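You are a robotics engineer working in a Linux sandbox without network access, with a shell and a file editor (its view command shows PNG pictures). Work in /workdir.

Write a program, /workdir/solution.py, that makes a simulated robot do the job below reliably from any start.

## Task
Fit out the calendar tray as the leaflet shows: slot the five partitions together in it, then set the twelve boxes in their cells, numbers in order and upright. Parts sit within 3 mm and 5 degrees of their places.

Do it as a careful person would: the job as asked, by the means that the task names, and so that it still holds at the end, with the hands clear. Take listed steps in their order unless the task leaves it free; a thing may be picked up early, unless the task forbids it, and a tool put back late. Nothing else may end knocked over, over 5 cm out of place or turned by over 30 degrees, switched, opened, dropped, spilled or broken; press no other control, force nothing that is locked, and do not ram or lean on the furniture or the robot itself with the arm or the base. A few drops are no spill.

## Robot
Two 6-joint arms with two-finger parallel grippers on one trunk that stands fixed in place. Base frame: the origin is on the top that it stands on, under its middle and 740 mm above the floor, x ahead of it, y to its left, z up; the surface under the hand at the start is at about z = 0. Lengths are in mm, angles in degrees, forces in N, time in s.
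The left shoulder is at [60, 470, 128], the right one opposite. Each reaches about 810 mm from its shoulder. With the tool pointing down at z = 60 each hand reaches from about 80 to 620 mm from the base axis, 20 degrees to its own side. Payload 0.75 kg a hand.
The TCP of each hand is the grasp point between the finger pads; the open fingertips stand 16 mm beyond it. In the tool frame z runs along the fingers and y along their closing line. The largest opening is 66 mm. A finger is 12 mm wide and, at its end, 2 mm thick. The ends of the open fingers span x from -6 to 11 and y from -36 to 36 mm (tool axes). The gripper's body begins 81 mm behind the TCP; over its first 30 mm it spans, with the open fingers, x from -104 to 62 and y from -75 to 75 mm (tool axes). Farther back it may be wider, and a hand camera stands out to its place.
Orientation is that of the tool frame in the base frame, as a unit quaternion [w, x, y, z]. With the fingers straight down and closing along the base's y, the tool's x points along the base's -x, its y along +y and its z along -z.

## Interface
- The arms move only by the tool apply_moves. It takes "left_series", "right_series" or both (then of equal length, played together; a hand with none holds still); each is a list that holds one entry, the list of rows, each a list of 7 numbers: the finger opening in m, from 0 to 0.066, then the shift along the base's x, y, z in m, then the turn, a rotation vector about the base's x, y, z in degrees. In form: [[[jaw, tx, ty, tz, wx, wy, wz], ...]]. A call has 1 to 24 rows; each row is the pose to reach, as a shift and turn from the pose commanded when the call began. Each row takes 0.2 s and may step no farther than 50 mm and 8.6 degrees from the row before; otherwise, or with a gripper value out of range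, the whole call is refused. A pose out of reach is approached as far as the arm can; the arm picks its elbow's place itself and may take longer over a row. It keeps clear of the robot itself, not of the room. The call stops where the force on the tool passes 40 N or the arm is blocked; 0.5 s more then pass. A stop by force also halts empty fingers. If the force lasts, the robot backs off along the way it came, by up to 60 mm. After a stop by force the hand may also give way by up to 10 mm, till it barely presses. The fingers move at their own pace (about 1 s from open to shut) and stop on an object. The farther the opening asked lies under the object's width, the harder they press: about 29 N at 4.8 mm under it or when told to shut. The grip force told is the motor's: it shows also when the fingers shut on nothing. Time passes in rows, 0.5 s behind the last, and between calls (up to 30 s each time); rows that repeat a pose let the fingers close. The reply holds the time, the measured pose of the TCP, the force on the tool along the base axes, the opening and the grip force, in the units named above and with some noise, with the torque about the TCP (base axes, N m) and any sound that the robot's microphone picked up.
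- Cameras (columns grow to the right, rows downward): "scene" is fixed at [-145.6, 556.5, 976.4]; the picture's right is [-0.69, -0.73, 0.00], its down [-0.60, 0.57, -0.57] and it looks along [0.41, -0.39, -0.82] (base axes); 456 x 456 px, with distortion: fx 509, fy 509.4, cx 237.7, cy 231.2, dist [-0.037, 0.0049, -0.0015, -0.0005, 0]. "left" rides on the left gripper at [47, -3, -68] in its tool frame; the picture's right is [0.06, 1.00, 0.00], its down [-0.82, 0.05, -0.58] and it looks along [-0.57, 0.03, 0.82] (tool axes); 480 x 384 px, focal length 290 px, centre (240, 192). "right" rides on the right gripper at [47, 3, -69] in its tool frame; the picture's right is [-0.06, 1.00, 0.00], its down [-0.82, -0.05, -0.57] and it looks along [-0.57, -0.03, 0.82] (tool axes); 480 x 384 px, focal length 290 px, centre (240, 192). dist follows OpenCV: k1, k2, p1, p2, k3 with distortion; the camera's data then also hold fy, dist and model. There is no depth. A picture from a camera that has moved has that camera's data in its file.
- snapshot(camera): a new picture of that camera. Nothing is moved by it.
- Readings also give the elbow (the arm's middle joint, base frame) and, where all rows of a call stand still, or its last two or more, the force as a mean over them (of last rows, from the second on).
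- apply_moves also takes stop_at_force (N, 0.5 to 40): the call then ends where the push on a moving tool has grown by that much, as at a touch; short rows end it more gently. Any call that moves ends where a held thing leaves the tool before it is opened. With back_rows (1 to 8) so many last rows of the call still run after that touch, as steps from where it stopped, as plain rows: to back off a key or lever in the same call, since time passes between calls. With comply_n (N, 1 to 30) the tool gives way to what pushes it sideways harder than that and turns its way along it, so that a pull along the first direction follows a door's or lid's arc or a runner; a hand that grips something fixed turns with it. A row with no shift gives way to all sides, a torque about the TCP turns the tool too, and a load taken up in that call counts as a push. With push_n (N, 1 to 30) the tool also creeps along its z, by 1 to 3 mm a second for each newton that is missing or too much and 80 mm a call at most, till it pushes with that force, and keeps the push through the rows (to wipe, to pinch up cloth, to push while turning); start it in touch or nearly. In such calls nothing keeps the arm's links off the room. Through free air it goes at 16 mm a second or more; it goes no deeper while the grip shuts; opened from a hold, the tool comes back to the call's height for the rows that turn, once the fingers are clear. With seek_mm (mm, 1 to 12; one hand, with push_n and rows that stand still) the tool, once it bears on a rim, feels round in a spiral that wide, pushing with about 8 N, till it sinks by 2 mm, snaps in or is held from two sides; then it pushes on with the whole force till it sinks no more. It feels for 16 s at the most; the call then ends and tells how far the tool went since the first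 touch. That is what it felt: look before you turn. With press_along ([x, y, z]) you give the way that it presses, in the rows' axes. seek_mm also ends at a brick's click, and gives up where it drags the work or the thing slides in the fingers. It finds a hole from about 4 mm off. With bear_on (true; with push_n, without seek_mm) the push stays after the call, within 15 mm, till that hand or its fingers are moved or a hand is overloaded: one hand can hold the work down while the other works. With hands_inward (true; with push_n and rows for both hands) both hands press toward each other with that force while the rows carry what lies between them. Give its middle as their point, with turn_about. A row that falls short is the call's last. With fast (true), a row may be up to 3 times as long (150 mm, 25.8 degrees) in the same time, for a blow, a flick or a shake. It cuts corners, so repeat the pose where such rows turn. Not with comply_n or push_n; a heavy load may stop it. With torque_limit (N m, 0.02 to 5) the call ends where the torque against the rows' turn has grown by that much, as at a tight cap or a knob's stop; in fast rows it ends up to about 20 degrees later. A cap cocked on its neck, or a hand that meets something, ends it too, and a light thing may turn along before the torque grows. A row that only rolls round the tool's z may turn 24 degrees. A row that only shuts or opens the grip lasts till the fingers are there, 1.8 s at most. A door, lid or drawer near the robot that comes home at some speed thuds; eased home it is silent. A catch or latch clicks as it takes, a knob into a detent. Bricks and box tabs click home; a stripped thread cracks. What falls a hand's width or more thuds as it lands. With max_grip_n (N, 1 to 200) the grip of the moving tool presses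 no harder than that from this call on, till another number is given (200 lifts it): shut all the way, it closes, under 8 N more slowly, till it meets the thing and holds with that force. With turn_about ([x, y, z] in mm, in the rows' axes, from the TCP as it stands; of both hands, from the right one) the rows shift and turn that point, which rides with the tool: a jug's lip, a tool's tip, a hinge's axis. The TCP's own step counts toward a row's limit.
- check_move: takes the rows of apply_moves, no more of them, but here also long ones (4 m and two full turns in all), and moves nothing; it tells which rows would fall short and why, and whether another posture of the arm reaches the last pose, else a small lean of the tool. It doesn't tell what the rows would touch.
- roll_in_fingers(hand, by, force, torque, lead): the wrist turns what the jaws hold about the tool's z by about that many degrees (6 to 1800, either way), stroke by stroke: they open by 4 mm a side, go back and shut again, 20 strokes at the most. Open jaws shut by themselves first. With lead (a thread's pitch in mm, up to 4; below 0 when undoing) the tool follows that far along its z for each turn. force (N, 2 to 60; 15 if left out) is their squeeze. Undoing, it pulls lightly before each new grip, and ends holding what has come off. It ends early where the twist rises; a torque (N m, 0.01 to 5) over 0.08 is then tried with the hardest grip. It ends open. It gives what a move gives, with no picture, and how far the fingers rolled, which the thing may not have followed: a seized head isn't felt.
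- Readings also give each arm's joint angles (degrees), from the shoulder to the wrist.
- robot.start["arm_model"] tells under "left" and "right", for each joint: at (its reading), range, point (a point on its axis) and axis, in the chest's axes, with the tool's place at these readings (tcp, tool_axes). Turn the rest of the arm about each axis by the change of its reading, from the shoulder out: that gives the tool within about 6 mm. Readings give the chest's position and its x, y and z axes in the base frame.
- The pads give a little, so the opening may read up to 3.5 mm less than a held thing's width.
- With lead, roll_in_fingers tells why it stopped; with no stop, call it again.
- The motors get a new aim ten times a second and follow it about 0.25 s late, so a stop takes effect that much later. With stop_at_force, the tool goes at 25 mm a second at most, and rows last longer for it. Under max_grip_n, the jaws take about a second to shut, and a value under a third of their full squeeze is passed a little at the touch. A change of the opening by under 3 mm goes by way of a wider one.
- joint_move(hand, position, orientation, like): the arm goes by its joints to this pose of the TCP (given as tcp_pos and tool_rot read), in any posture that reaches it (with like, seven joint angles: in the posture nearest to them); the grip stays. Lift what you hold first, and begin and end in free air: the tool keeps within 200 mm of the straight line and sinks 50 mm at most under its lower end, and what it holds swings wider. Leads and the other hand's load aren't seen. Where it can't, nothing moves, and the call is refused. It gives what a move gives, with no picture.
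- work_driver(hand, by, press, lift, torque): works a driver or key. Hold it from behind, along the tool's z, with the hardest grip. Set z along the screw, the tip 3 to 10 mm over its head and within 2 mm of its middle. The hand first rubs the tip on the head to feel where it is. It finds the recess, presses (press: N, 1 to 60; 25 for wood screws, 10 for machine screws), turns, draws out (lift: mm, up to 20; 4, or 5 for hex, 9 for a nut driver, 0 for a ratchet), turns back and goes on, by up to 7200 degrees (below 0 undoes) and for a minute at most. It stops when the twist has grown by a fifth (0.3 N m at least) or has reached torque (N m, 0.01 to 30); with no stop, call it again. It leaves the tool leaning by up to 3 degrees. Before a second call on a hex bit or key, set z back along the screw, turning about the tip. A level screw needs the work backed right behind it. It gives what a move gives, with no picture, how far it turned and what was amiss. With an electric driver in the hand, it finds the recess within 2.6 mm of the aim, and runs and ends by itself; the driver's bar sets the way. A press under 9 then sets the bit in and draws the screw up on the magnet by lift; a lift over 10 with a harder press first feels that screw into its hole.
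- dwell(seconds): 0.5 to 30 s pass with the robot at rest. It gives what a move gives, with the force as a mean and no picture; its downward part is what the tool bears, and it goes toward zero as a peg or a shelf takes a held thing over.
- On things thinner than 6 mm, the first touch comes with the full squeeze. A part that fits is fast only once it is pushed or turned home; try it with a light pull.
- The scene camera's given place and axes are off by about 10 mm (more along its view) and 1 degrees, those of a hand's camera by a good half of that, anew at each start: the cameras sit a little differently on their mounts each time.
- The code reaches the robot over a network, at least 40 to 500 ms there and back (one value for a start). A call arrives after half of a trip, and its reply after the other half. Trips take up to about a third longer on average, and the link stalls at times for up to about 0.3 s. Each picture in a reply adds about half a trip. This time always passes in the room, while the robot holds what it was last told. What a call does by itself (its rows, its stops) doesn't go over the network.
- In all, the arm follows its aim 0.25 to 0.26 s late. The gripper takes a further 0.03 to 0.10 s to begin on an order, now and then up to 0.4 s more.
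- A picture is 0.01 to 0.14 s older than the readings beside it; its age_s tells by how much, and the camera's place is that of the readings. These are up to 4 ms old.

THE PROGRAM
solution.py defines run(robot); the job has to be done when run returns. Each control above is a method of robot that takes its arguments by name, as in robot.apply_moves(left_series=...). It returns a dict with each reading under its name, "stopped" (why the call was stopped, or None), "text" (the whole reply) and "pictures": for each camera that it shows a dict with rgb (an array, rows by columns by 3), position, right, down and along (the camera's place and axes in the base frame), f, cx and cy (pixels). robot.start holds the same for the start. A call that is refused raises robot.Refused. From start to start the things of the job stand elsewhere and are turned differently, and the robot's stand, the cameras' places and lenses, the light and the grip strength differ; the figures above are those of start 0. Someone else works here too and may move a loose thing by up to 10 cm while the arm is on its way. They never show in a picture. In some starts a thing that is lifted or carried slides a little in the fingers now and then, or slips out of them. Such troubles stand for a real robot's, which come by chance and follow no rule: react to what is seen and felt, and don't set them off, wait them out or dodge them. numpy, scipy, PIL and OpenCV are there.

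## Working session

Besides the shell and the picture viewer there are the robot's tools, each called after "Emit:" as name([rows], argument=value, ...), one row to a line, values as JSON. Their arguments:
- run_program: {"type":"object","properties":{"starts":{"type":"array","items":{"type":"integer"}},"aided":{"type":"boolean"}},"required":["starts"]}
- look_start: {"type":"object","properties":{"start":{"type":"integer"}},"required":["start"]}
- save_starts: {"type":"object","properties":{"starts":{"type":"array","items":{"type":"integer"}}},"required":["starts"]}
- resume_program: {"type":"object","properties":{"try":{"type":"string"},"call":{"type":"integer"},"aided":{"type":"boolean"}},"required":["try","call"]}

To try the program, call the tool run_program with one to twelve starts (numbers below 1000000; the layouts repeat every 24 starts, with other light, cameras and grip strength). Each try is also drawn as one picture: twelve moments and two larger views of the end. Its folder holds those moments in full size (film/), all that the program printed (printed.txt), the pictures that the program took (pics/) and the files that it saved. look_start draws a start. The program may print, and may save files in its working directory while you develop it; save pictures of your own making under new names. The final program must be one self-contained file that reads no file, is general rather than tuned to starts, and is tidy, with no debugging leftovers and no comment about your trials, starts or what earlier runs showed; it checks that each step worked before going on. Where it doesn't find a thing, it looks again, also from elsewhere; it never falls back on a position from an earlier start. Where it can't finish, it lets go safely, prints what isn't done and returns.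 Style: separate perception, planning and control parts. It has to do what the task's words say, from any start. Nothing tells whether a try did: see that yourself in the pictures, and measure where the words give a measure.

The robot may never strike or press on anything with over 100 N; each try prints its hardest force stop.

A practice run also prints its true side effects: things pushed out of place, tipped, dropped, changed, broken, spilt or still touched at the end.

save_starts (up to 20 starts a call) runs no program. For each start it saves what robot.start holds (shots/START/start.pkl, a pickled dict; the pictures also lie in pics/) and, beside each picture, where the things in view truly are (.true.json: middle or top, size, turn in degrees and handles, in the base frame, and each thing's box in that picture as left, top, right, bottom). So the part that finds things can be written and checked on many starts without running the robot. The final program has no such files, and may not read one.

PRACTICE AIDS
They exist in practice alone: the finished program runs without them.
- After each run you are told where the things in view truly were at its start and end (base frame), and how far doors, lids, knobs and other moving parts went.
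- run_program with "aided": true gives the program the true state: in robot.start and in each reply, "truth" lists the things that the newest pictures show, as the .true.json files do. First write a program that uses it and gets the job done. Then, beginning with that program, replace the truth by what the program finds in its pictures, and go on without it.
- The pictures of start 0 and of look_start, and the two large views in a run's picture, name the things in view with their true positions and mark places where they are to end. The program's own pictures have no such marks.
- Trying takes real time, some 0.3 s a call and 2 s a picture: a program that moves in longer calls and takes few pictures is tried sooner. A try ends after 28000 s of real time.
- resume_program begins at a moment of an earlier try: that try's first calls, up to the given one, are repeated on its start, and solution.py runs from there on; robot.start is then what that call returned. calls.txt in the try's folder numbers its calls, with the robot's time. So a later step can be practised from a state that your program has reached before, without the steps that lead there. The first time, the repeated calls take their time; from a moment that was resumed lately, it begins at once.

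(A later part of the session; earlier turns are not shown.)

Emit:
run_program(starts=[4,13,14,15,16,17,18,19,20,21,22,23], aided=true)

```text
start 4: the program ran to its end; ended at 1563 s after 624 calls; force stops 0; side effects: none; picture: runs/019_start4/film.png
truly, at the start (base frame, mm): long partition middle [411.0, 349.0, 21.0], turned -105.0 degrees; long partition middle [446.0, 339.0, 21.0], turned -105.0 degrees; short partition middle [447.0, -281.0, 21.0], turned -98.0 degrees; short partition middle [482.0, -287.0, 21.0], turned -98.0 degrees; short partition middle [518.0, -292.0, 21.0], turned -98.0 degrees; number one box middle [57.0, -327.0, 26.0], turned -39.0 degrees; number two box middle [278.0, 232.0, 26.0], turned 176.0 degrees; number three box middle [239.0, -246.0, 26.0], turned -102.0 degrees; number four box middle [259.0, -163.0, 26.0], turned 171.0 degrees; number five box middle [122.0, 53.0, 26.0], turned 140.0 degrees; number six box middle [300.0, -482.0, 26.0], turned 7.0 degrees; number seven box middle [339.0, 524.0, 26.0], turned -4.0 degrees; number eight box middle [181.0, -29.0, 26.0], turned -64.0 degrees; number nine box middle [107.0, -137.0, 26.0], turned 9.0 degrees; number ten box middle [212.0, 311.0, 26.0], turned -97.0 degrees; number eleven box middle [428.0, -415.0, 26.0], turned 81.0 degrees
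truly, at the end (base frame, mm): long partition middle [348.0, 20.0, 26.0], turned 90.0 degrees; long partition middle [301.0, 20.0, 26.0], turned 90.0 degrees; short partition middle [325.0, 78.0, 26.0], turned -180.0 degrees; short partition middle [325.0, 19.0, 26.0], turned -180.0 degrees; short partition middle [325.0, -40.0, 26.0], turned -180.0 degrees; number one box middle [375.0, 102.0, 36.0], turned -90.0 degrees; number two box middle [375.0, 49.0, 36.0], turned -90.0 degrees; number three box middle [375.0, -10.0, 36.0], turned -90.0 degrees; number four box middle [374.0, -64.0, 36.0], turned -90.0 degrees; number five box middle [325.0, 103.0, 36.0], turned -90.0 degrees; number six box middle [325.0, 49.0, 36.0], turned -90.0 degrees; number seven box middle [325.0, -10.0, 36.0], turned -90.0 degrees; number eight box middle [325.0, -63.0, 36.0], turned -90.0 degrees; number nine box middle [275.0, 103.0, 36.0], turned -90.0 degrees; number ten box middle [274.0, 49.0, 36.0], turned -90.0 degrees; number eleven box middle [275.0, -10.0, 36.0], turned -90.0 degrees
The tray is fitted out.
free 0 calls 624 cpu 50 {'B0+': 12, 'P0+': 6, 'insp7': 2}

start 13: the program ran to its end; ended at 214 s after 116 calls; force stops 0; side effects: calendar long1 is still touched; picture: runs/019_start13/film.png
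truly, at the start (base frame, mm): long partition middle [427.0, 233.0, 21.0], turned -85.0 degrees; long partition middle [463.0, 236.0, 21.0], turned -85.0 degrees; short partition middle [437.0, -326.0, 21.0], turned -106.0 degrees; short partition middle [472.0, -336.0, 21.0], turned -106.0 degrees; short partition middle [506.0, -346.0, 21.0], turned -106.0 degrees; number one box middle [305.0, -503.0, 26.0], turned -122.0 degrees; number two box middle [260.0, 346.0, 26.0], turned -174.0 degrees; number three box middle [475.0, -88.0, 26.0], turned -127.0 degrees; number four box middle [178.0, -142.0, 26.0], turned -45.0 degrees; number five box middle [77.0, 106.0, 26.0], turned 66.0 degrees; number six box middle [252.0, -286.0, 26.0], turned -163.0 degrees; number seven box middle [279.0, 208.0, 26.0], turned 161.0 degrees; number eight box middle [465.0, 30.0, 26.0], turned 37.0 degrees; number nine box middle [333.0, -337.0, 26.0], turned 58.0 degrees; number ten box middle [165.0, 342.0, 26.0], turned -156.0 degrees; number eleven box middle [119.0, -279.0, 26.0], turned 16.0 degrees
truly, at the end (base frame, mm): long partition middle [304.0, -29.0, 30.0], turned 90.0 degrees; long partition middle [352.0, -35.0, 97.0], turned 90.0 degrees; short partition middle [437.0, -326.0, 21.0], turned -106.0 degrees; short partition middle [472.0, -336.0, 21.0], turned -106.0 degrees; short partition middle [506.0, -346.0, 21.0], turned -106.0 degrees; number one box middle [305.0, -503.0, 26.0], turned -122.0 degrees; number two box middle [260.0, 346.0, 26.0], turned -174.0 degrees; number three box middle [475.0, -88.0, 26.0], turned -127.0 degrees; number four box middle [178.0, -142.0, 26.0], turned -45.0 degrees; number five box middle [77.0, 106.0, 26.0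], turned 66.0 degrees; number six box middle [252.0, -286.0, 26.0], turned -163.0 degrees; number seven box middle [279.0, 208.0, 26.0], turned 161.0 degrees; number eight box middle [465.0, 30.0, 26.0], turned 37.0 degrees; number nine box middle [333.0, -337.0, 26.0], turned 58.0 degrees; number ten box middle [165.0, 342.0, 26.0], turned -156.0 degrees; number eleven box middle [119.0, -279.0, 26.0], turned 16.0 degrees
long partition: it is out of reach
long partition: there is no free way
long partition: there is no free way
long partition: there is no free way
inspection: there is no free way
long partition: there is no free way
long partition: there is no free way
long partition: there is no free way
long partition: there is no free way
inspection: there is no free way
long partition: there is no free way
long partition: there is no free way
long partition: there is no free way
long partition: there is no free way
inspection: there is no free way
withdrawing: there is no free way
withdrawing: there is no free way
withdrawing: there is no free way
Not done: long partition, short partition, short partition, short partition, box 1, box 2, box 3, box 4, box 5, box 6, box 7, box 8, box 9, box 10, box 11, box 12.
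free 16 calls 116 cpu 16 {'P0+': 1, 'P0-': 1, 'P1-': 1, 'P2-': 1, 'P3-': 1, 'P4-': 1, 'P5-': 1}

start 14: the program ran to its end; ended at 1286 s after 595 calls; force stops 0; side effects: none; picture: runs/019_start14/film.png
truly, at the start (base frame, mm): long partition middle [405.0, 285.0, 21.0], turned -89.0 degrees; long partition middle [441.0, 286.0, 21.0], turned -89.0 degrees; short partition middle [424.0, -279.0, 21.0], turned -86.0 degrees; short partition middle [460.0, -276.0, 21.0], turned -86.0 degrees; short partition middle [496.0, -274.0, 21.0], turned -86.0 degrees; number one box middle [275.0, -496.0, 26.0], turned 71.0 degrees; number two box middle [172.0, 30.0, 26.0], turned 64.0 degrees; number three box middle [257.0, -240.0, 26.0], turned -109.0 degrees; number four box middle [506.0, -475.0, 26.0], turned 90.0 degrees; number five box middle [46.0, 153.0, 26.0], turned 127.0 degrees; number six box middle [178.0, -267.0, 26.0], turned -79.0 degrees; number seven box middle [267.0, 206.0, 26.0], turned -109.0 degrees; number eight box middle [468.0, 6.0, 26.0], turned -116.0 degrees; number nine box middle [265.0, -354.0, 26.0], turned 80.0 degrees; number ten box middle [73.0, 284.0, 26.0], turned -159.0 degrees; number eleven box middle [351.0, -369.0, 26.0], turned 5.0 degrees
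truly, at the end (base frame, mm): long partition middle [301.0, -31.0, 26.0], turned 90.0 degrees; long partition middle [348.0, -31.0, 26.0], turned 90.0 degrees; short partition middle [324.0, 29.0, 26.0], turned 180.0 degrees; short partition middle [324.0, -30.0, 26.0], turned 180.0 degrees; short partition middle [324.0, -89.0, 26.0], turned 180.0 degrees; number one box middle [374.0, 53.0, 36.0], turned -90.0 degrees; number two box middle [374.0, -1.0, 36.0], turned -90.0 degrees; number three box middle [374.0, -60.0, 36.0], turned -90.0 degrees; number four box middle [375.0, -114.0, 36.0], turned -90.0 degrees; number five box middle [323.0, 53.0, 36.0], turned -90.0 degrees; number six box middle [325.0, -1.0, 36.0], turned -90.0 degrees; number seven box middle [324.0, -59.0, 36.0], turned -90.0 degrees; number eight box middle [325.0, -114.0, 36.0], turned -90.0 degrees; number nine box middle [275.0, 52.0, 36.0], turned -90.0 degrees; number ten box middle [275.0, 0.0, 36.0], turned -90.0 degrees; number eleven box middle [274.0, -59.0, 36.0], turned -90.0 degrees
long partition: there is no free way
long partition: there is no free way
long partition: there is no free way
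long partition: there is no free way
box 6: it isn't where it was
The tray is fitted out.
free 0 calls 595 cpu 52 {'B0+': 12, 'P0+': 5, 'insp20': 1, 'insp7': 1, 'insp9': 1, 'notthere': 1, 'pressb': 1}

start 15: the program ran to its end; ended at 2203 s after 1045 calls; force stops 0; side effects: none; picture: runs/019_start15/film.png
truly, at the start (base frame, mm): long partition middle [413.0, 360.0, 21.0], turned -101.0 degrees; long partition middle [449.0, 354.0, 21.0], turned -101.0 degrees; short partition middle [407.0, -222.0, 21.0], turned -76.0 degrees; short partition middle [442.0, -213.0, 21.0], turned -76.0 degrees; short partition middle [477.0, -204.0, 21.0], turned -76.0 degrees; number one box middle [93.0, -222.0, 26.0], turned 122.0 degrees; number two box middle [482.0, 128.0, 26.0], turned -84.0 degrees; number three box middle [270.0, -374.0, 26.0], turned 39.0 degrees; number four box middle [473.0, 41.0, 26.0], turned -47.0 degrees; number five box middle [131.0, 295.0, 26.0], turned 69.0 degrees; number six box middle [307.0, -192.0, 26.0], turned 22.0 degrees; number seven box middle [282.0, 363.0, 26.0], turned 48.0 degrees; number eight box middle [161.0, 87.0, 26.0], turned 20.0 degrees; number nine box middle [142.0, -2.0, 26.0], turned -157.0 degrees; number ten box middle [290.0, 460.0, 26.0], turned 124.0 degrees; number eleven box middle [364.0, -361.0, 26.0], turned -179.0 degrees
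truly, at the end (base frame, mm): long partition middle [392.0, 8.0, 38.0], turned 86.0 degrees; long partition middle [487.0, 270.0, 13.0], turned 83.0 degrees; short partition middle [454.0, 243.0, 2.0], turned 178.0 degrees; short partition middle [444.0, -211.0, 21.0], turned -77.0 degrees; short partition middle [480.0, -204.0, 21.0], turned -77.0 degrees; number one box middle [93.0, -222.0, 26.0], turned 122.0 degrees; number two box middle [484.0, 128.0, 26.0], turned -83.0 degrees; number three box middle [270.0, -374.0, 26.0], turned 39.0 degrees; number four box middle [488.0, 44.0, 26.0], turned -52.0 degrees; number five box middle [131.0, 295.0, 26.0], turned 69.0 degrees; number six box middle [307.0, -192.0, 26.0], turned 22.0 degrees; number seven box middle [282.0, 363.0, 26.0], turned 48.0 degrees; number eight box middle [161.0, 87.0, 26.0], turned 20.0 degrees; number nine box middle [142.0, -2.0, 26.0], turned -157.0 degrees; number ten box middle [290.0, 460.0, 26.0], turned 124.0 degrees; number eleven box middle [364.0, -361.0, 26.0], turned -179.0 degrees
short partition: it can't be made out in the hand
short partition: it can't be made out in the hand
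short partition: it can't be made out in the hand
short partition: it can't be made out in the hand
inspection: it hasn't gone home
long partition: no long partition is to be seen
long partition: no long partition is to be seen
long partition: no long partition is to be seen
long partition: no long partition is to be seen
inspection: it hasn't gone home
long partition: it can't be made out in the hand
long partition: it can't be made out in the hand
long partition: it isn't where it was
long partition: no long partition is to be seen
Not done: long partition, long partition, short partition, short partition, short partition, box 1, box 2, box 3, box 4, box 5, box 6, box 7, box 8, box 9, box 10, box 11, box 12.
free 17 calls 1045 cpu 152 {'P0+': 1, 'P0-': 9, 'P1+': 1, 'P1-': 8, 'P2-': 8, 'P3+': 1, 'P3-': 7, 'P4-': 7, 'P5-': 7, 'insp4': 1, 'notthere': 19, 'otherkind': 1}

start 16: the program ran to its end; ended at 4372 s after 2619 calls; force stops 0; side effects: none; picture: runs/019_start16/film.png
truly, at the start (base frame, mm): long partition middle [439.0, 309.0, 21.0], turned -90.0 degrees; long partition middle [475.0, 309.0, 21.0], turned -90.0 degrees; short partition middle [415.0, -276.0, 21.0], turned -85.0 degrees; short partition middle [451.0, -273.0, 21.0], turned -85.0 degrees; short partition middle [487.0, -270.0, 21.0], turned -85.0 degrees; number one box middle [61.0, -126.0, 26.0], turned -30.0 degrees; number two box middle [226.0, 450.0, 26.0], turned -18.0 degrees; number three box middle [415.0, -441.0, 26.0], turned 69.0 degrees; number four box middle [156.0, 49.0, 26.0], turned -164.0 degrees; number five box middle [340.0, 251.0, 26.0], turned -60.0 degrees; number six box middle [259.0, -437.0, 26.0], turned -169.0 degrees;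 number seven box middle [344.0, 364.0, 26.0], turned -89.0 degrees; number eight box middle [169.0, 243.0, 26.0], turned 100.0 degrees; number nine box middle [156.0, -90.0, 26.0], turned -145.0 degrees; number ten box middle [82.0, 258.0, 26.0], turned 29.0 degrees; number eleven box middle [307.0, -304.0, 26.0], turned -178.0 degrees
truly, at the end (base frame, mm): long partition middle [301.0, 20.0, 26.0], turned 90.0 degrees; long partition middle [348.0, 20.0, 26.0], turned 90.0 degrees; short partition middle [324.0, 79.0, 26.0], turned -180.0 degrees; short partition middle [324.0, 20.0, 26.0], turned 180.0 degrees; short partition middle [324.0, -39.0, 26.0], turned 180.0 degrees; number one box middle [375.0, 103.0, 36.0], turned -90.0 degrees; number two box middle [375.0, 50.0, 36.0], turned -91.0 degrees; number three box middle [374.0, -9.0, 36.0], turned -90.0 degrees; number four box middle [375.0, -63.0, 36.0], turned -90.0 degrees; number five box middle [325.0, 103.0, 36.0], turned -90.0 degrees; number six box middle [324.0, 51.0, 36.0], turned -90.0 degrees; number seven box middle [324.0, -10.0, 36.0], turned -90.0 degrees; number eight box middle [325.0, -64.0, 36.0], turned -90.0 degrees; number nine box middle [275.0, 104.0, 36.0], turned -90.0 degrees; number ten box middle [275.0, 50.0, 36.0], turned -90.0 degrees; number eleven box middle [274.0, -9.0, 36.0], turned -91.0 degrees
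box 4: it isn't where it was
box 6: it is out of reach
box 6: no box 6 is to be seen
box 6: no box 6 is to be seen
box 6: no box 6 is to be seen
box 6: no box 6 is to be seen
box 6: no box 6 is to be seen
box 6: no box 6 is to be seen
box 6: no box 6 is to be seen
box 6: no box 6 is to be seen
box 6: no box 6 is to be seen
box 6: no box 6 is to be seen
box 6: no box 6 is to be seen
Not done: box 6.
free 1 calls 2619 cpu 320 {'B0+': 11, 'B0-': 1, 'B1-': 1, 'B2+': 1, 'P0+': 6, 'insp5': 2, 'insp7': 1, 'insp8': 1, 'notthere': 2, 'pressb': 1}

start 17: the program ran to its end; ended at 1411 s after 651 calls; force stops 0; side effects: none; picture: runs/019_start17/film.png
truly, at the start (base frame, mm): long partition middle [419.0, 395.0, 21.0], turned -108.0 degrees; long partition middle [454.0, 384.0, 21.0], turned -108.0 degrees; short partition middle [379.0, -192.0, 21.0], turned -89.0 degrees; short partition middle [415.0, -192.0, 21.0], turned -89.0 degrees; short partition middle [451.0, -191.0, 21.0], turned -89.0 degrees; number one box middle [474.0, 14.0, 26.0], turned 9.0 degrees; number two box middle [247.0, 260.0, 26.0], turned 7.0 degrees; number three box middle [166.0, -320.0, 26.0], turned -121.0 degrees; number four box middle [563.0, -193.0, 26.0], turned 77.0 degrees; number five box middle [187.0, 85.0, 26.0], turned 32.0 degrees; number six box middle [338.0, -329.0, 26.0], turned -95.0 degrees; number seven box middle [326.0, 541.0, 26.0], turned 179.0 degrees; number eight box middle [147.0, 201.0, 26.0], turned -37.0 degrees; number nine box middle [149.0, 12.0, 26.0], turned 1.0 degrees; number ten box middle [185.0, 332.0, 26.0], turned -179.0 degrees; number eleven box middle [106.0, -186.0, 26.0], turned 141.0 degrees
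truly, at the end (base frame, mm): long partition middle [348.0, 69.0, 26.0], turned 90.0 degrees; long partition middle [301.0, 69.0, 26.0], turned 90.0 degrees; short partition middle [325.0, 128.0, 26.0], turned -180.0 degrees; short partition middle [325.0, 69.0, 26.0], turned 180.0 degrees; short partition middle [325.0, 10.0, 26.0], turned -180.0 degrees; number one box middle [375.0, 152.0, 36.0], turned -90.0 degrees; number two box middle [375.0, 99.0, 36.0], turned -90.0 degrees; number three box middle [374.0, 40.0, 36.0], turned -90.0 degrees; number four box middle [375.0, -14.0, 36.0], turned -90.0 degrees; number five box middle [325.0, 152.0, 36.0], turned -90.0 degrees; number six box middle [325.0, 99.0, 36.0], turned -90.0 degrees; number seven box middle [325.0, 40.0, 36.0], turned -90.0 degrees; number eight box middle [326.0, -15.0, 36.0], turned -90.0 degrees; number nine box middle [275.0, 153.0, 36.0], turned -89.0 degrees; number ten box middle [275.0, 98.0, 36.0], turned -90.0 degrees; number eleven box middle [275.0, 40.0, 36.0], turned -90.0 degrees
The tray is fitted out.
free 0 calls 651 cpu 52 {'B0+': 12, 'P0+': 6, 'P0-': 1, 'P1-': 1, 'P2+': 1, 'insp5': 1, 'insp6': 1, 'otherkind': 1}

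start 18: the program ran to its end; ended at 169 s after 86 calls; force stops 0; side effects: none; picture: runs/019_start18/film.png
truly, at the start (base frame, mm): long partition middle [354.0, 172.0, 21.0], turned -69.0 degrees; long partition middle [387.0, 185.0, 21.0], turned -69.0 degrees; short partition middle [325.0, -366.0, 21.0], turned -91.0 degrees; short partition middle [361.0, -367.0, 21.0], turned -91.0 degrees; short partition middle [397.0, -368.0, 21.0], turned -91.0 degrees; number one box middle [135.0, -171.0, 26.0], turned 162.0 degrees; number two box middle [96.0, -37.0, 26.0], turned -98.0 degrees; number three box middle [418.0, -107.0, 26.0], turned 61.0 degrees; number five box middle [256.0, 370.0, 26.0], turned 160.0 degrees; number six box middle [57.0, -206.0, 26.0], turned 79.0 degrees; number seven box middle [123.0, 270.0, 26.0], turned 127.0 degrees; number eight box middle [89.0, 95.0, 26.0], turned 53.0 degrees; number nine box middle [135.0, -334.0, 26.0], turned -170.0 degrees; number ten box middle [235.0, 249.0, 26.0], turned -161.0 degrees; number eleven box middle [213.0, -503.0, 26.0], turned 33.0 degrees; number twelve box middle [385.0, 340.0, 26.0], turned -31.0 degrees
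truly, at the end (base frame, mm): long partition middle [251.0, -80.0, 26.0], turned 90.0 degrees; long partition middle [387.0, 185.0, 21.0], turned -69.0 degrees; short partition middle [325.0, -366.0, 21.0], turned -91.0 degrees; short partition middle [361.0, -367.0, 21.0], turned -91.0 degrees; short partition middle [397.0, -368.0, 21.0], turned -91.0 degrees; number one box middle [135.0, -171.0, 26.0], turned 162.0 degrees; number two box middle [96.0, -37.0, 26.0], turned -98.0 degrees; number three box middle [418.0, -107.0, 26.0], turned 61.0 degrees; number four box middle [251.0, -321.0, 26.0], turned 113.0 degrees; number six box middle [57.0, -206.0, 26.0], turned 79.0 degrees; number seven box middle [123.0, 270.0, 26.0], turned 127.0 degrees; number eight box middle [89.0, 95.0, 26.0], turned 53.0 degrees; number ten box middle [235.0, 249.0, 26.0], turned -161.0 degrees; number eleven box middle [213.0, -503.0, 26.0], turned 33.0 degrees; number twelve box middle [385.0, 340.0, 26.0], turned -31.0 degrees; calendar tray middle [275.0, -80.0, 25.0], turned -90.0 degrees
long partition: it is out of reach
long partition: there is no free way
long partition: there is no free way
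long partition: there is no free way
inspection: there is no free way
long partition: there is no free way
long partition: there is no free way
long partition: there is no free way
long partition: there is no free way
inspection: there is no free way
long partition: there is no free way
long partition: there is no free way
long partition: there is no free way
long partition: there is no free way
inspection: there is no free way
withdrawing: there is no free way
withdrawing: there is no free way
withdrawing: there is no free way
Not done: long partition, long partition, short partition, short partition, short partition, box 1, box 2, box 3, box 4, box 5, box 6, box 7, box 8, box 9, box 10, box 11, box 12.
free 17 calls 86 cpu 15 {'P0-': 1, 'P1+': 1}

start 19: the program ran to its end; ended at 1167 s after 584 calls; force stops 0; side effects: none; picture: runs/019_start19/film.png
truly, at the start (base frame, mm): long partition middle [381.0, 235.0, 21.0], turned -89.0 degrees; long partition middle [417.0, 236.0, 21.0], turned -89.0 degrees; short partition middle [388.0, -326.0, 21.0], turned -92.0 degrees; short partition middle [424.0, -327.0, 21.0], turned -92.0 degrees; short partition middle [460.0, -328.0, 21.0], turned -92.0 degrees; number one box middle [312.0, -225.0, 26.0], turned -165.0 degrees; number two box middle [60.0, 246.0, 26.0], turned 150.0 degrees; number three box middle [260.0, -324.0, 26.0], turned 74.0 degrees; number four box middle [148.0, -332.0, 26.0], turned 16.0 degrees; number five box middle [88.0, -24.0, 26.0], turned -119.0 degrees; number seven box middle [128.0, 136.0, 26.0], turned 21.0 degrees; number eight box middle [215.0, 337.0, 26.0], turned 110.0 degrees; number nine box middle [130.0, -213.0, 26.0], turned 3.0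 degrees; number ten box middle [189.0, 244.0, 26.0], turned -133.0 degrees; number eleven box middle [348.0, -516.0, 26.0], turned 16.0 degrees; number twelve box middle [343.0, 436.0, 26.0], turned 39.0 degrees
truly, at the end (base frame, mm): long partition middle [251.0, -31.0, 26.0], turned 90.0 degrees; long partition middle [298.0, -31.0, 26.0], turned 90.0 degrees; short partition middle [275.0, -90.0, 26.0], turned 180.0 degrees; short partition middle [274.0, 29.0, 26.0], turned -180.0 degrees; short partition middle [274.0, -30.0, 26.0], turned -180.0 degrees; number one box middle [325.0, 53.0, 36.0], turned -90.0 degrees; number two box middle [324.0, -2.0, 36.0], turned -90.0 degrees; number three box middle [325.0, -60.0, 36.0], turned -90.0 degrees; number four box middle [325.0, -114.0, 36.0], turned -90.0 degrees; number five box middle [274.0, 53.0, 36.0], turned -90.0 degrees; number six box middle [274.0, -1.0, 36.0], turned -90.0 degrees; number seven box middle [274.0, -60.0, 36.0], turned -90.0 degrees; number eight box middle [275.0, -115.0, 36.0], turned -90.0 degrees; number nine box middle [224.0, 53.0, 36.0], turned -90.0 degrees; number ten box middle [225.0, -2.0, 36.0], turned -90.0 degrees; number eleven box middle [224.0, -61.0, 36.0], turned -90.0 degrees
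The tray is fitted out.
free 0 calls 584 cpu 51 {'B0+': 12, 'P0+': 5, 'insp15': 1, 'insp5': 1, 'pressb': 1}

start 20: the program ran to its end; ended at 1912 s after 952 calls; force stops 0; side effects: none; picture: runs/019_start20/film.png
truly, at the start (base frame, mm): long partition middle [386.0, 308.0, 21.0], turned -94.0 degrees; long partition middle [422.0, 305.0, 21.0], turned -94.0 degrees; short partition middle [379.0, -250.0, 21.0], turned -90.0 degrees; short partition middle [415.0, -250.0, 21.0], turned -90.0 degrees; short partition middle [451.0, -250.0, 21.0], turned -90.0 degrees; number one box middle [161.0, -322.0, 26.0], turned -45.0 degrees; number two box middle [475.0, 472.0, 26.0], turned -135.0 degrees; number three box middle [426.0, -119.0, 26.0], turned -69.0 degrees; number four box middle [116.0, -72.0, 26.0], turned -69.0 degrees; number five box middle [112.0, 48.0, 26.0], turned 155.0 degrees; number six box middle [68.0, -168.0, 26.0], turned -33.0 degrees; number seven box middle [405.0, 112.0, 26.0], turned 102.0 degrees; number eight box middle [55.0, 131.0, 26.0], turned 131.0 degrees; number nine box middle [252.0, -177.0, 26.0], turned -159.0 degrees; number ten box middle [216.0, 259.0, 26.0], turned -93.0 degrees; number eleven box middle [353.0, -391.0, 26.0], turned 161.0 degrees
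truly, at the end (base frame, mm): long partition middle [412.0, 211.0, 39.0], turned 89.0 degrees; long partition middle [248.0, -38.0, 38.0], turned 91.0 degrees; short partition middle [84.0, 217.0, 16.0], turned -179.0 degrees; short partition middle [411.0, -247.0, 21.0], turned -90.0 degrees; short partition middle [447.0, -250.0, 21.0], turned -90.0 degrees; number one box middle [161.0, -322.0, 26.0], turned -45.0 degrees; number two box middle [475.0, 472.0, 26.0], turned -135.0 degrees; number three box middle [426.0, -119.0, 26.0], turned -69.0 degrees; number four box middle [116.0, -72.0, 26.0], turned -69.0 degrees; number five box middle [112.0, 48.0, 26.0], turned 155.0 degrees; number six box middle [68.0, -168.0, 26.0], turned -33.0 degrees; number seven box middle [406.0, 107.0, 26.0], turned 102.0 degrees; number eight box middle [55.0, 131.0, 26.0], turned 131.0 degrees; number nine box middle [252.0, -181.0, 26.0], turned -162.0 degrees; number ten box middle [216.0, 259.0, 26.0], turned -93.0 degrees; number eleven box middle [353.0, -391.0, 26.0], turned 161.0 degrees
short partition: it can't be made out in the hand
short partition: it can't be made out in the hand
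short partition: it can't be made out in the hand
short partition: it can't be made out in the hand
inspection: it hasn't gone home
long partition: it can't be made out in the hand
long partition: it can't be made out in the hand
long partition: it can't be made out in the hand
long partition: it can't be made out in the hand
inspection: it hasn't gone home
long partition: it can't be made out in the hand
long partition: it can't be made out in the hand
long partition: it can't be made out in the hand
long partition: it can't be made out in the hand
Not done: long partition, long partition, short partition, short partition, short partition, box 1, box 2, box 3, box 4, box 5, box 6, box 7, box 8, box 9, box 10, box 11, box 12.
free 17 calls 952 cpu 109 {'P0+': 2, 'P0-': 14, 'P1-': 14, 'P2+': 1, 'P2-': 13, 'P3-': 13, 'P4-': 13, 'P5-': 13, 'insp6': 1, 'notthere': 2}

start 21: the program ran to its end; ended at 1371 s after 652 calls; force stops 0; side effects: none; picture: runs/019_start21/film.png
truly, at the start (base frame, mm): long partition middle [458.0, 409.0, 21.0], turned -98.0 degrees; long partition middle [493.0, 404.0, 21.0], turned -98.0 degrees; short partition middle [411.0, -202.0, 21.0], turned -95.0 degrees; short partition middle [447.0, -205.0, 21.0], turned -95.0 degrees; short partition middle [483.0, -208.0, 21.0], turned -95.0 degrees; number one box middle [178.0, 9.0, 26.0], turned -156.0 degrees; number two box middle [110.0, 189.0, 26.0], turned 110.0 degrees; number three box middle [166.0, -185.0, 26.0], turned 180.0 degrees; number four box middle [474.0, -24.0, 26.0], turned 120.0 degrees; number five box middle [282.0, 388.0, 26.0], turned 153.0 degrees; number six box middle [145.0, -273.0, 26.0], turned 110.0 degrees; number seven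 box middle [351.0, 599.0, 26.0], turned -174.0 degrees; number eight box middle [479.0, 138.0, 26.0], turned 84.0 degrees; number nine box middle [406.0, -450.0, 26.0], turned -170.0 degrees; number ten box middle [255.0, 293.0, 26.0], turned -145.0 degrees; number eleven box middle [293.0, -176.0, 26.0], turned 147.0 degrees
truly, at the end (base frame, mm): long partition middle [301.0, 71.0, 26.0], turned 90.0 degrees; long partition middle [348.0, 71.0, 26.0], turned 90.0 degrees; short partition middle [324.0, 130.0, 26.0], turned 180.0 degrees; short partition middle [324.0, 71.0, 26.0], turned -180.0 degrees; short partition middle [324.0, 12.0, 26.0], turned -180.0 degrees; number one box middle [374.0, 154.0, 36.0], turned -90.0 degrees; number two box middle [374.0, 100.0, 36.0], turned -90.0 degrees; number three box middle [375.0, 41.0, 36.0], turned -90.0 degrees; number four box middle [375.0, -12.0, 36.0], turned -90.0 degrees; number five box middle [325.0, 155.0, 36.0], turned -90.0 degrees; number six box middle [324.0, 100.0, 36.0], turned -90.0 degrees; number seven box middle [325.0, 41.0, 36.0], turned -90.0 degrees; number eight box middle [324.0, -12.0, 36.0], turned -90.0 degrees; number nine box middle [273.0, 155.0, 36.0], turned -90.0 degrees; number ten box middle [275.0, 101.0, 36.0], turned -90.0 degrees; number eleven box middle [274.0, 41.0, 36.0], turned -90.0 degrees
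box 5: it isn't where it was
The tray is fitted out.
free 0 calls 652 cpu 55 {'B0+': 12, 'P0+': 7, 'insp6': 2, 'notthere': 1}

start 22: the program ran to its end; ended at 1214 s after 578 calls; force stops 0; side effects: none; picture: runs/019_start22/film.png
truly, at the start (base frame, mm): long partition middle [478.0, 288.0, 21.0], turned -90.0 degrees; long partition middle [514.0, 288.0, 21.0], turned -90.0 degrees; short partition middle [404.0, -275.0, 21.0], turned -92.0 degrees; short partition middle [440.0, -276.0, 21.0], turned -92.0 degrees; short partition middle [476.0, -277.0, 21.0], turned -92.0 degrees; number one box middle [332.0, -448.0, 26.0], turned 178.0 degrees; number two box middle [122.0, -6.0, 26.0], turned 125.0 degrees; number three box middle [185.0, -301.0, 26.0], turned -49.0 degrees; number five box middle [347.0, 199.0, 26.0], turned -45.0 degrees; number six box middle [416.0, -465.0, 26.0], turned 134.0 degrees; number seven box middle [203.0, 323.0, 26.0], turned 70.0 degrees; number eight box middle [187.0, 168.0, 26.0], turned -13.0 degrees; number ten box middle [367.0, 301.0, 26.0], turned -19.0 degrees; number eleven box middle [250.0, -429.0, 26.0], turned 177.0 degrees; number twelve box middle [286.0, 441.0, 26.0], turned -47.0 degrees; short partition holder middle [440.0, -276.0, 9.0], turned -92.0 degrees
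truly, at the end (base frame, mm): long partition middle [301.0, -29.0, 26.0], turned 90.0 degrees; long partition middle [348.0, -29.0, 26.0], turned 90.0 degrees; short partition middle [324.0, 30.0, 26.0], turned 180.0 degrees; short partition middle [324.0, -29.0, 26.0], turned 180.0 degrees; short partition middle [324.0, -88.0, 26.0], turned 180.0 degrees; number one box middle [374.0, 55.0, 36.0], turned -90.0 degrees; number two box middle [375.0, 0.0, 36.0], turned -90.0 degrees; number three box middle [374.0, -58.0, 36.0], turned -90.0 degrees; number four box middle [374.0, -112.0, 36.0], turned -90.0 degrees; number five box middle [324.0, 55.0, 36.0], turned -90.0 degrees; number six box middle [325.0, 0.0, 36.0], turned -90.0 degrees; number seven box middle [325.0, -58.0, 36.0], turned -90.0 degrees; number eight box middle [325.0, -112.0, 36.0], turned -90.0 degrees; number nine box middle [274.0, 54.0, 36.0], turned -90.0 degrees; number ten box middle [274.0, 1.0, 36.0], turned -90.0 degrees; number eleven box middle [275.0, -59.0, 36.0], turned -90.0 degrees
The tray is fitted out.
free 0 calls 578 cpu 51 {'B0+': 12, 'P0+': 5, 'insp7': 2}

start 23: the program ran to its end; ended at 1236 s after 620 calls; force stops 0; side effects: none; picture: runs/019_start23/film.png
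truly, at the start (base frame, mm): long partition middle [425.0, 244.0, 21.0], turned -106.0 degrees; long partition middle [460.0, 234.0, 21.0], turned -106.0 degrees; short partition middle [423.0, -309.0, 21.0], turned -86.0 degrees; short partition middle [459.0, -306.0, 21.0], turned -86.0 degrees; short partition middle [495.0, -304.0, 21.0], turned -86.0 degrees; number one box middle [176.0, -188.0, 26.0], turned 143.0 degrees; number two box middle [279.0, 245.0, 26.0], turned 127.0 degrees; number three box middle [336.0, -244.0, 26.0], turned -92.0 degrees; number four box middle [475.0, 45.0, 26.0], turned -56.0 degrees; number five box middle [174.0, 213.0, 26.0], turned -54.0 degrees; number six box middle [209.0, -301.0, 26.0], turned -163.0 degrees; number seven box middle [159.0, 56.0, 26.0], turned 81.0 degrees; number eight box middle [267.0, 389.0, 26.0], turned -126.0 degrees; number nine box middle [343.0, -406.0, 26.0], turned -57.0 degrees; number ten box middle [104.0, 328.0, 26.0], turned -36.0 degrees; number eleven box middle [195.0, -404.0, 26.0], turned -159.0 degrees
truly, at the end (base frame, mm): long partition middle [300.0, -29.0, 26.0], turned 90.0 degrees; long partition middle [348.0, -29.0, 26.0], turned 90.0 degrees; short partition middle [324.0, 30.0, 26.0], turned -180.0 degrees; short partition middle [324.0, -29.0, 26.0], turned -180.0 degrees; short partition middle [324.0, -88.0, 26.0], turned -180.0 degrees; number one box middle [374.0, 54.0, 36.0], turned -90.0 degrees; number two box middle [375.0, 0.0, 36.0], turned -90.0 degrees; number three box middle [375.0, -58.0, 36.0], turned -90.0 degrees; number four box middle [374.0, -112.0, 36.0], turned -90.0 degrees; number five box middle [324.0, 54.0, 36.0], turned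 -90.0 degrees; number six box middle [323.0, 1.0, 36.0], turned -90.0 degrees; number seven box middle [323.0, -58.0, 36.0], turned -90.0 degrees; number eight box middle [325.0, -113.0, 36.0], turned -90.0 degrees; number nine box middle [274.0, 55.0, 36.0], turned -90.0 degrees; number ten box middle [274.0, 1.0, 36.0], turned -90.0 degrees; number eleven box middle [273.0, -58.0, 36.0], turned -90.0 degrees
box 3: it isn't where it was
The tray is fitted out.
free 0 calls 620 cpu 54 {'B0+': 12, 'P0+': 5, 'insp9': 2, 'notthere': 1}
```

```bash
cd /workdir; n=$(grep -n -m1 "TROUBLE" runs/019_start18/dev.txt | cut -d: -f1); sed -n "$((n-24)),$((n+2))p" runs/019_start18/dev.txt | cut -c1-175; echo; grep -n -m3 "^==" runs/019_start13/dev.txt | cut -c1-150;  n=$(grep -n -m1 "FAILED" runs/019_start13/dev.txt | cut -d: -f1); sed -n "$((n-7)),$((n+6))p" runs/019_start13/dev.txt | cut -c1-175
```

```text
   [56] l at [353.3 170.   38.4] miss [ 0.14  0.05  0.64 -0.21 -0.13  0.04] F [ 0  0 -4] 2.3
   [57] l at [353.3 169.8  63.4] miss [ 0.23 -0.01 -0.27 -0.31 -0.35 -0.17] F [-1  1 -3] 2.3
   [59] l at [253.3 -74.8 118.5] miss [ 1.01  0.33  8.36 -1.43  0.09 -0.5 ] F [  4 -11   2] 2.3 rel [ 1.13  0.92 85.44 -0.12 -4.04 -0.53]
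   [61] r at [ 381.5 -151.4  187.7] miss [ 1.12  0.93 -1.22 -0.24 -0.37 -0.11] F [2 0 2] 65.9
   [62] l at [253.4 -74.3  93.2] miss [ 1.1   0.79 -4.51  0.29  0.31 -0.12] F [0 2 2] 2.3 rel [-0.03  0.96 60.04 -0.31 -2.33 -0.12]
  [64] follow 3 [  0.97  93.16   0.96 246.87   0.87 107.8    0.97 226.17] slid [ 0.53  0.77  0.53  0.11 -0.31 -0.13] rel [ 0.5   1.27 60.62 -0.31 -2.6  -0.27]
   [65] l at [250.5 -73.3  84.3] miss [-0.8   0.84 -2.72 -0.    0.28  0.17] F [0 0 2] 2.3 rel [ 0.06 -0.9  51.86 -0.27 -2.63  0.16]
   [66] l at [251.4 -73.6  77.7] miss [ 0.07  0.49  0.68 -0.43 -0.13 -0.17] F [ 2 -2  2] 2.3 rel [ 0.58  0.09 45.31  0.12 -3.05 -0.19]
   [67] l at [250.7 -74.5  58.5] miss [-0.63 -0.25  6.34 -0.56 -0.32 -0.25] F [-6 20  5] 2.4 rel [ 0.48 -0.52 26.    0.31 -0.56 -0.26]
   [68] l at [250.8 -76.   48.1] miss [-0.56 -1.78  5.54 -0.63 -0.22 -0.05] F [ 0  0 10] 2.2 rel [ 2.04 -0.49 15.59  0.22 -0.64 -0.05]
   [69] l at [251.2 -76.2  48.1] miss [-0.19 -2.02 16.53 -0.88 -0.29 -0.09] F [ 0  4 22] 2.2 rel [ 2.35 -0.07 15.61  0.29 -0.88 -0.06]
  [71] follow 3 [  0.94  86.53   0.97 169.06   0.93  96.96   0.88 224.45] slid [ 2.11 -0.16  0.68 -0.52 -7.78 -0.43] rel [ 3.4  -1.11 16.35 -0.35 -8.58 -0.67]
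  [71] INSERT FAILED it has caught on an edge
   [72] l at [249.5 -78.5  63.9] miss [-0.82 -2.78  5.92 -0.65 -0.28 -0.07] F [  5 -12  -1] 2.2 rel [ 6.43 -1.85 32.36 -0.08 -9.24 -0.75]
   [73] l at [248.6 -77.4 102.7] miss [-1.62 -1.47  0.45 -0.16 -0.14  0.07] F [-5 11 -3] 2.2 rel [ 4.94 -2.68 71.12 -0.2  -8.75 -0.61]
   [74] l at [250.5 -76.3  91.6] miss [-0.9  -0.22 -4.95  0.41  0.21  0.16] F [-4 11 -2] 2.2 rel [ 0.94 -0.98 59.63 -0.2  -2.23  0.16]
  [76] follow 3 [  0.99  88.43   0.96 244.38   0.86 104.2    0.95 230.66] slid [ 0.16  0.09 -0.32  0.42 -0.11  0.47] rel [ 0.36 -1.42 59.17  0.45 -2.26  0.62]
   [77] l at [251.1 -76.5  84.8] miss [-0.24 -0.4  -2.26  0.16  0.29 -0.06] F [-4 12 -2] 2.2 rel [ 1.2  -0.38 52.31 -0.29 -2.47 -0.04]
   [78] l at [252.  -76.4  73.5] miss [ 0.73 -0.4  -3.54  0.16  0.11  0.18] F [ 1 -7  2] 2.2 rel [ 1.21  0.68 41.05 -0.11 -2.47  0.19]
   [79] l at [251.7 -76.1  57.1] miss [ 0.32  0.15  5.   -0.47 -0.22  0.06] F [-4 13 -1] 2.2 rel [ 0.07  0.44 24.64  0.21 -0.47  0.04]
   [80] l at [251.3 -76.7  51.4] miss [-0.03 -0.53  8.91 -0.63 -0.38 -0.02] F [  6 -14   0] 2.2 rel [ 0.8   0.13 18.97  0.37 -0.64 -0.02]
  [82] follow 3 [  0.93  89.67   0.94 170.07   0.96  96.61   0.91 226.43] slid [-0.31  0.07  0.18  0.2   1.06  0.06] rel [ 0.62 -0.1  19.21  0.59  0.53  0.05]
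   [83] l at [250.5 -75.5  46.3] miss [ 0.03  0.9  -5.13  0.28  0.21 -0.04] F [  5 -16   0] 18.4 rel [-0.37 -0.14 14.05  0.39  0.81 -0.01]
   [84] l at [250.6 -75.9  62.2] miss [ 0.06 -0.32  5.89 -0.42 -0.39  0.07] F [-5 13 -1] 18.4
[84] TROUBLE long partition it is out of reach
   [86] r at [ 250.2 -356.3  240.6] miss [ 0.66 -0.87  0.43  0.23  0.24 -0.07] F [5 2 4] 65.9
[86] TROUBLE long partition there is no free way

49:== [48] long partition left from [430.94 233.69] 95 to [306.56 -29.93] seat grip [-3.77  0.   23.7 ] lean 5
75:== [78] long partition left from [467.12 237.37] 95 to [353.56 -29.81] seat grip [-4.52  0.   23.34] lean 10
  [93] follow 3 [  0.86 115.93   1.   209.84   0.93  93.85   0.9  166.93] slid [-0.91 -0.6  -0.49 -0.01  0.2   0.07] rel [-1.56 -1.03 63.23 -0.74 -2.66  0.1 ]
   [94] l at [351.5 -28.1  87.9] miss [ 1.28  0.89  0.31 -0.14  0.16 -0.13] F [2 0 3] 2.5 rel [ 0.08  1.24 54.98 -0.14 -2.8  -0.12]
   [95] l at [349.5 -29.5  77.8] miss [-0.59 -0.47  0.21  0.18 -0.02  0.  ] F [-1  0  2] 2.5 rel [ 1.28 -0.62 44.76  0.01 -2.44 -0.02]
   [96] l at [350.  -29.   57.2] miss [-0.2   0.36  4.07 -0.05 -0.07 -0.11] F [-9 17  3] 2.5 rel [-0.32 -0.21 23.67  0.07 -0.06 -0.13]
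   [97] l at [350.  -29.1  49.7] miss [-0.09  0.31  6.16 -0.05 -0.26 -0.16] F [-1  3 12] 2.5 rel [-0.27 -0.05 16.13  0.26 -0.05 -0.19]
   [98] l at [350.2 -29.2  48.3] miss [ 0.25  0.26 15.76 -0.12 -0.52 -0.03] F [-4 10 23] 2.5 rel [-0.18  0.28 14.7   0.5  -0.12 -0.14]
  [100] follow 3 [  0.84 112.91   1.   114.16   0.97  71.02   0.83 244.06] slid [ 2.36 -0.15  0.56 -0.51 -8.44 -0.01] rel [ 2.84  0.29 15.31  0.14 -8.51 -0.14]
  [100] INSERT FAILED it has caught on an edge
   [101] l at [351.5 -31.   57.8] miss [ 0.81 -1.17 -0.45 -0.22  0.02  0.  ] F [ 0  1 -3] 2.5 rel [ 4.09  1.14 24.91  0.13 -8.73 -0.13]
   [102] l at [351.8 -31.4 105.5] miss [ 0.67 -1.77  1.98 -0.26 -0.54 -0.  ] F [ 1 -2 -3] 2.5 rel [ 4.67  1.19 72.51  0.68 -8.75 -0.18]
   [103] l at [351.2 -30.2  98. ] miss [-0.05  0.04 -0.79  0.1  -0.08  0.04] F [0 1 1] 2.5 rel [ 0.8  -0.02 63.77  0.08 -2.52  0.04]
  [105] follow 3 [  0.86 121.72   0.98 233.64   0.87  86.32   0.91 168.71] slid [-0.26 -0.01 -0.24  0.17  0.08  0.08] rel [ 1.    0.1  63.47  0.16 -2.38  0.15]
   [106] l at [350.1 -30.1  87.5] miss [-1.1   0.31 -1.65  0.35  0.23  0.11] F [-2  2  0] 2.5 rel [ 0.44 -1.22 52.93 -0.24 -2.27  0.09]
   [107] l at [350.5 -31.1  78.7] miss [-0.68 -0.67 -0.45 -0.05  0.15 -0.01] F [-1  1  1] 2.5 rel [ 1.59 -0.74 44.19 -0.15 -2.68 -0.01]
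```

```bash
cd /workdir; for s in 15 20; do echo "--- $s"; grep -m6 "^==\|FAILED" runs/019_start$s/dev.txt | cut -c1-150; done
```

```text
--- 15
== [47] long partition left from [443.33 355.39] 80 to [297.23  71.2 ] seat grip [ 3.77  0.   23.7 ] lean 5
  [69] INSERT FAILED it has caught on an edge
  [79] INSERT FAILED it has caught on an edge
  [91] INSERT FAILED it has caught on an edge
== [117] long partition left from [410.95 362.14] 79 to [344.23  71.33] seat grip [ 3.77  0.   23.7 ] lean 5
  [138] INSERT FAILED it has caught on an edge
--- 20
== [48] long partition left from [417.86 307.19] 87 to [248.82  21.21] seat grip [ 3.77  0.   23.7 ] lean 5
== [77] long partition left from [379.35 309.35] 87 to [295.82  21.45] seat grip [ 3.77  0.   23.7 ] lean 5
  [102] INSERT FAILED it has caught on an edge
  [114] INSERT FAILED it has caught on an edge
== [133] short partition right from [ 376.69 -248.39] 90 to [272.32  21.33] seat grip [-3.77  0.   23.7 ] lean 5
== [162] short partition left from [272.32  21.33] 0 to [272.03  80.33] seat grip [-3.77  0.   23.7 ] lean 5
```

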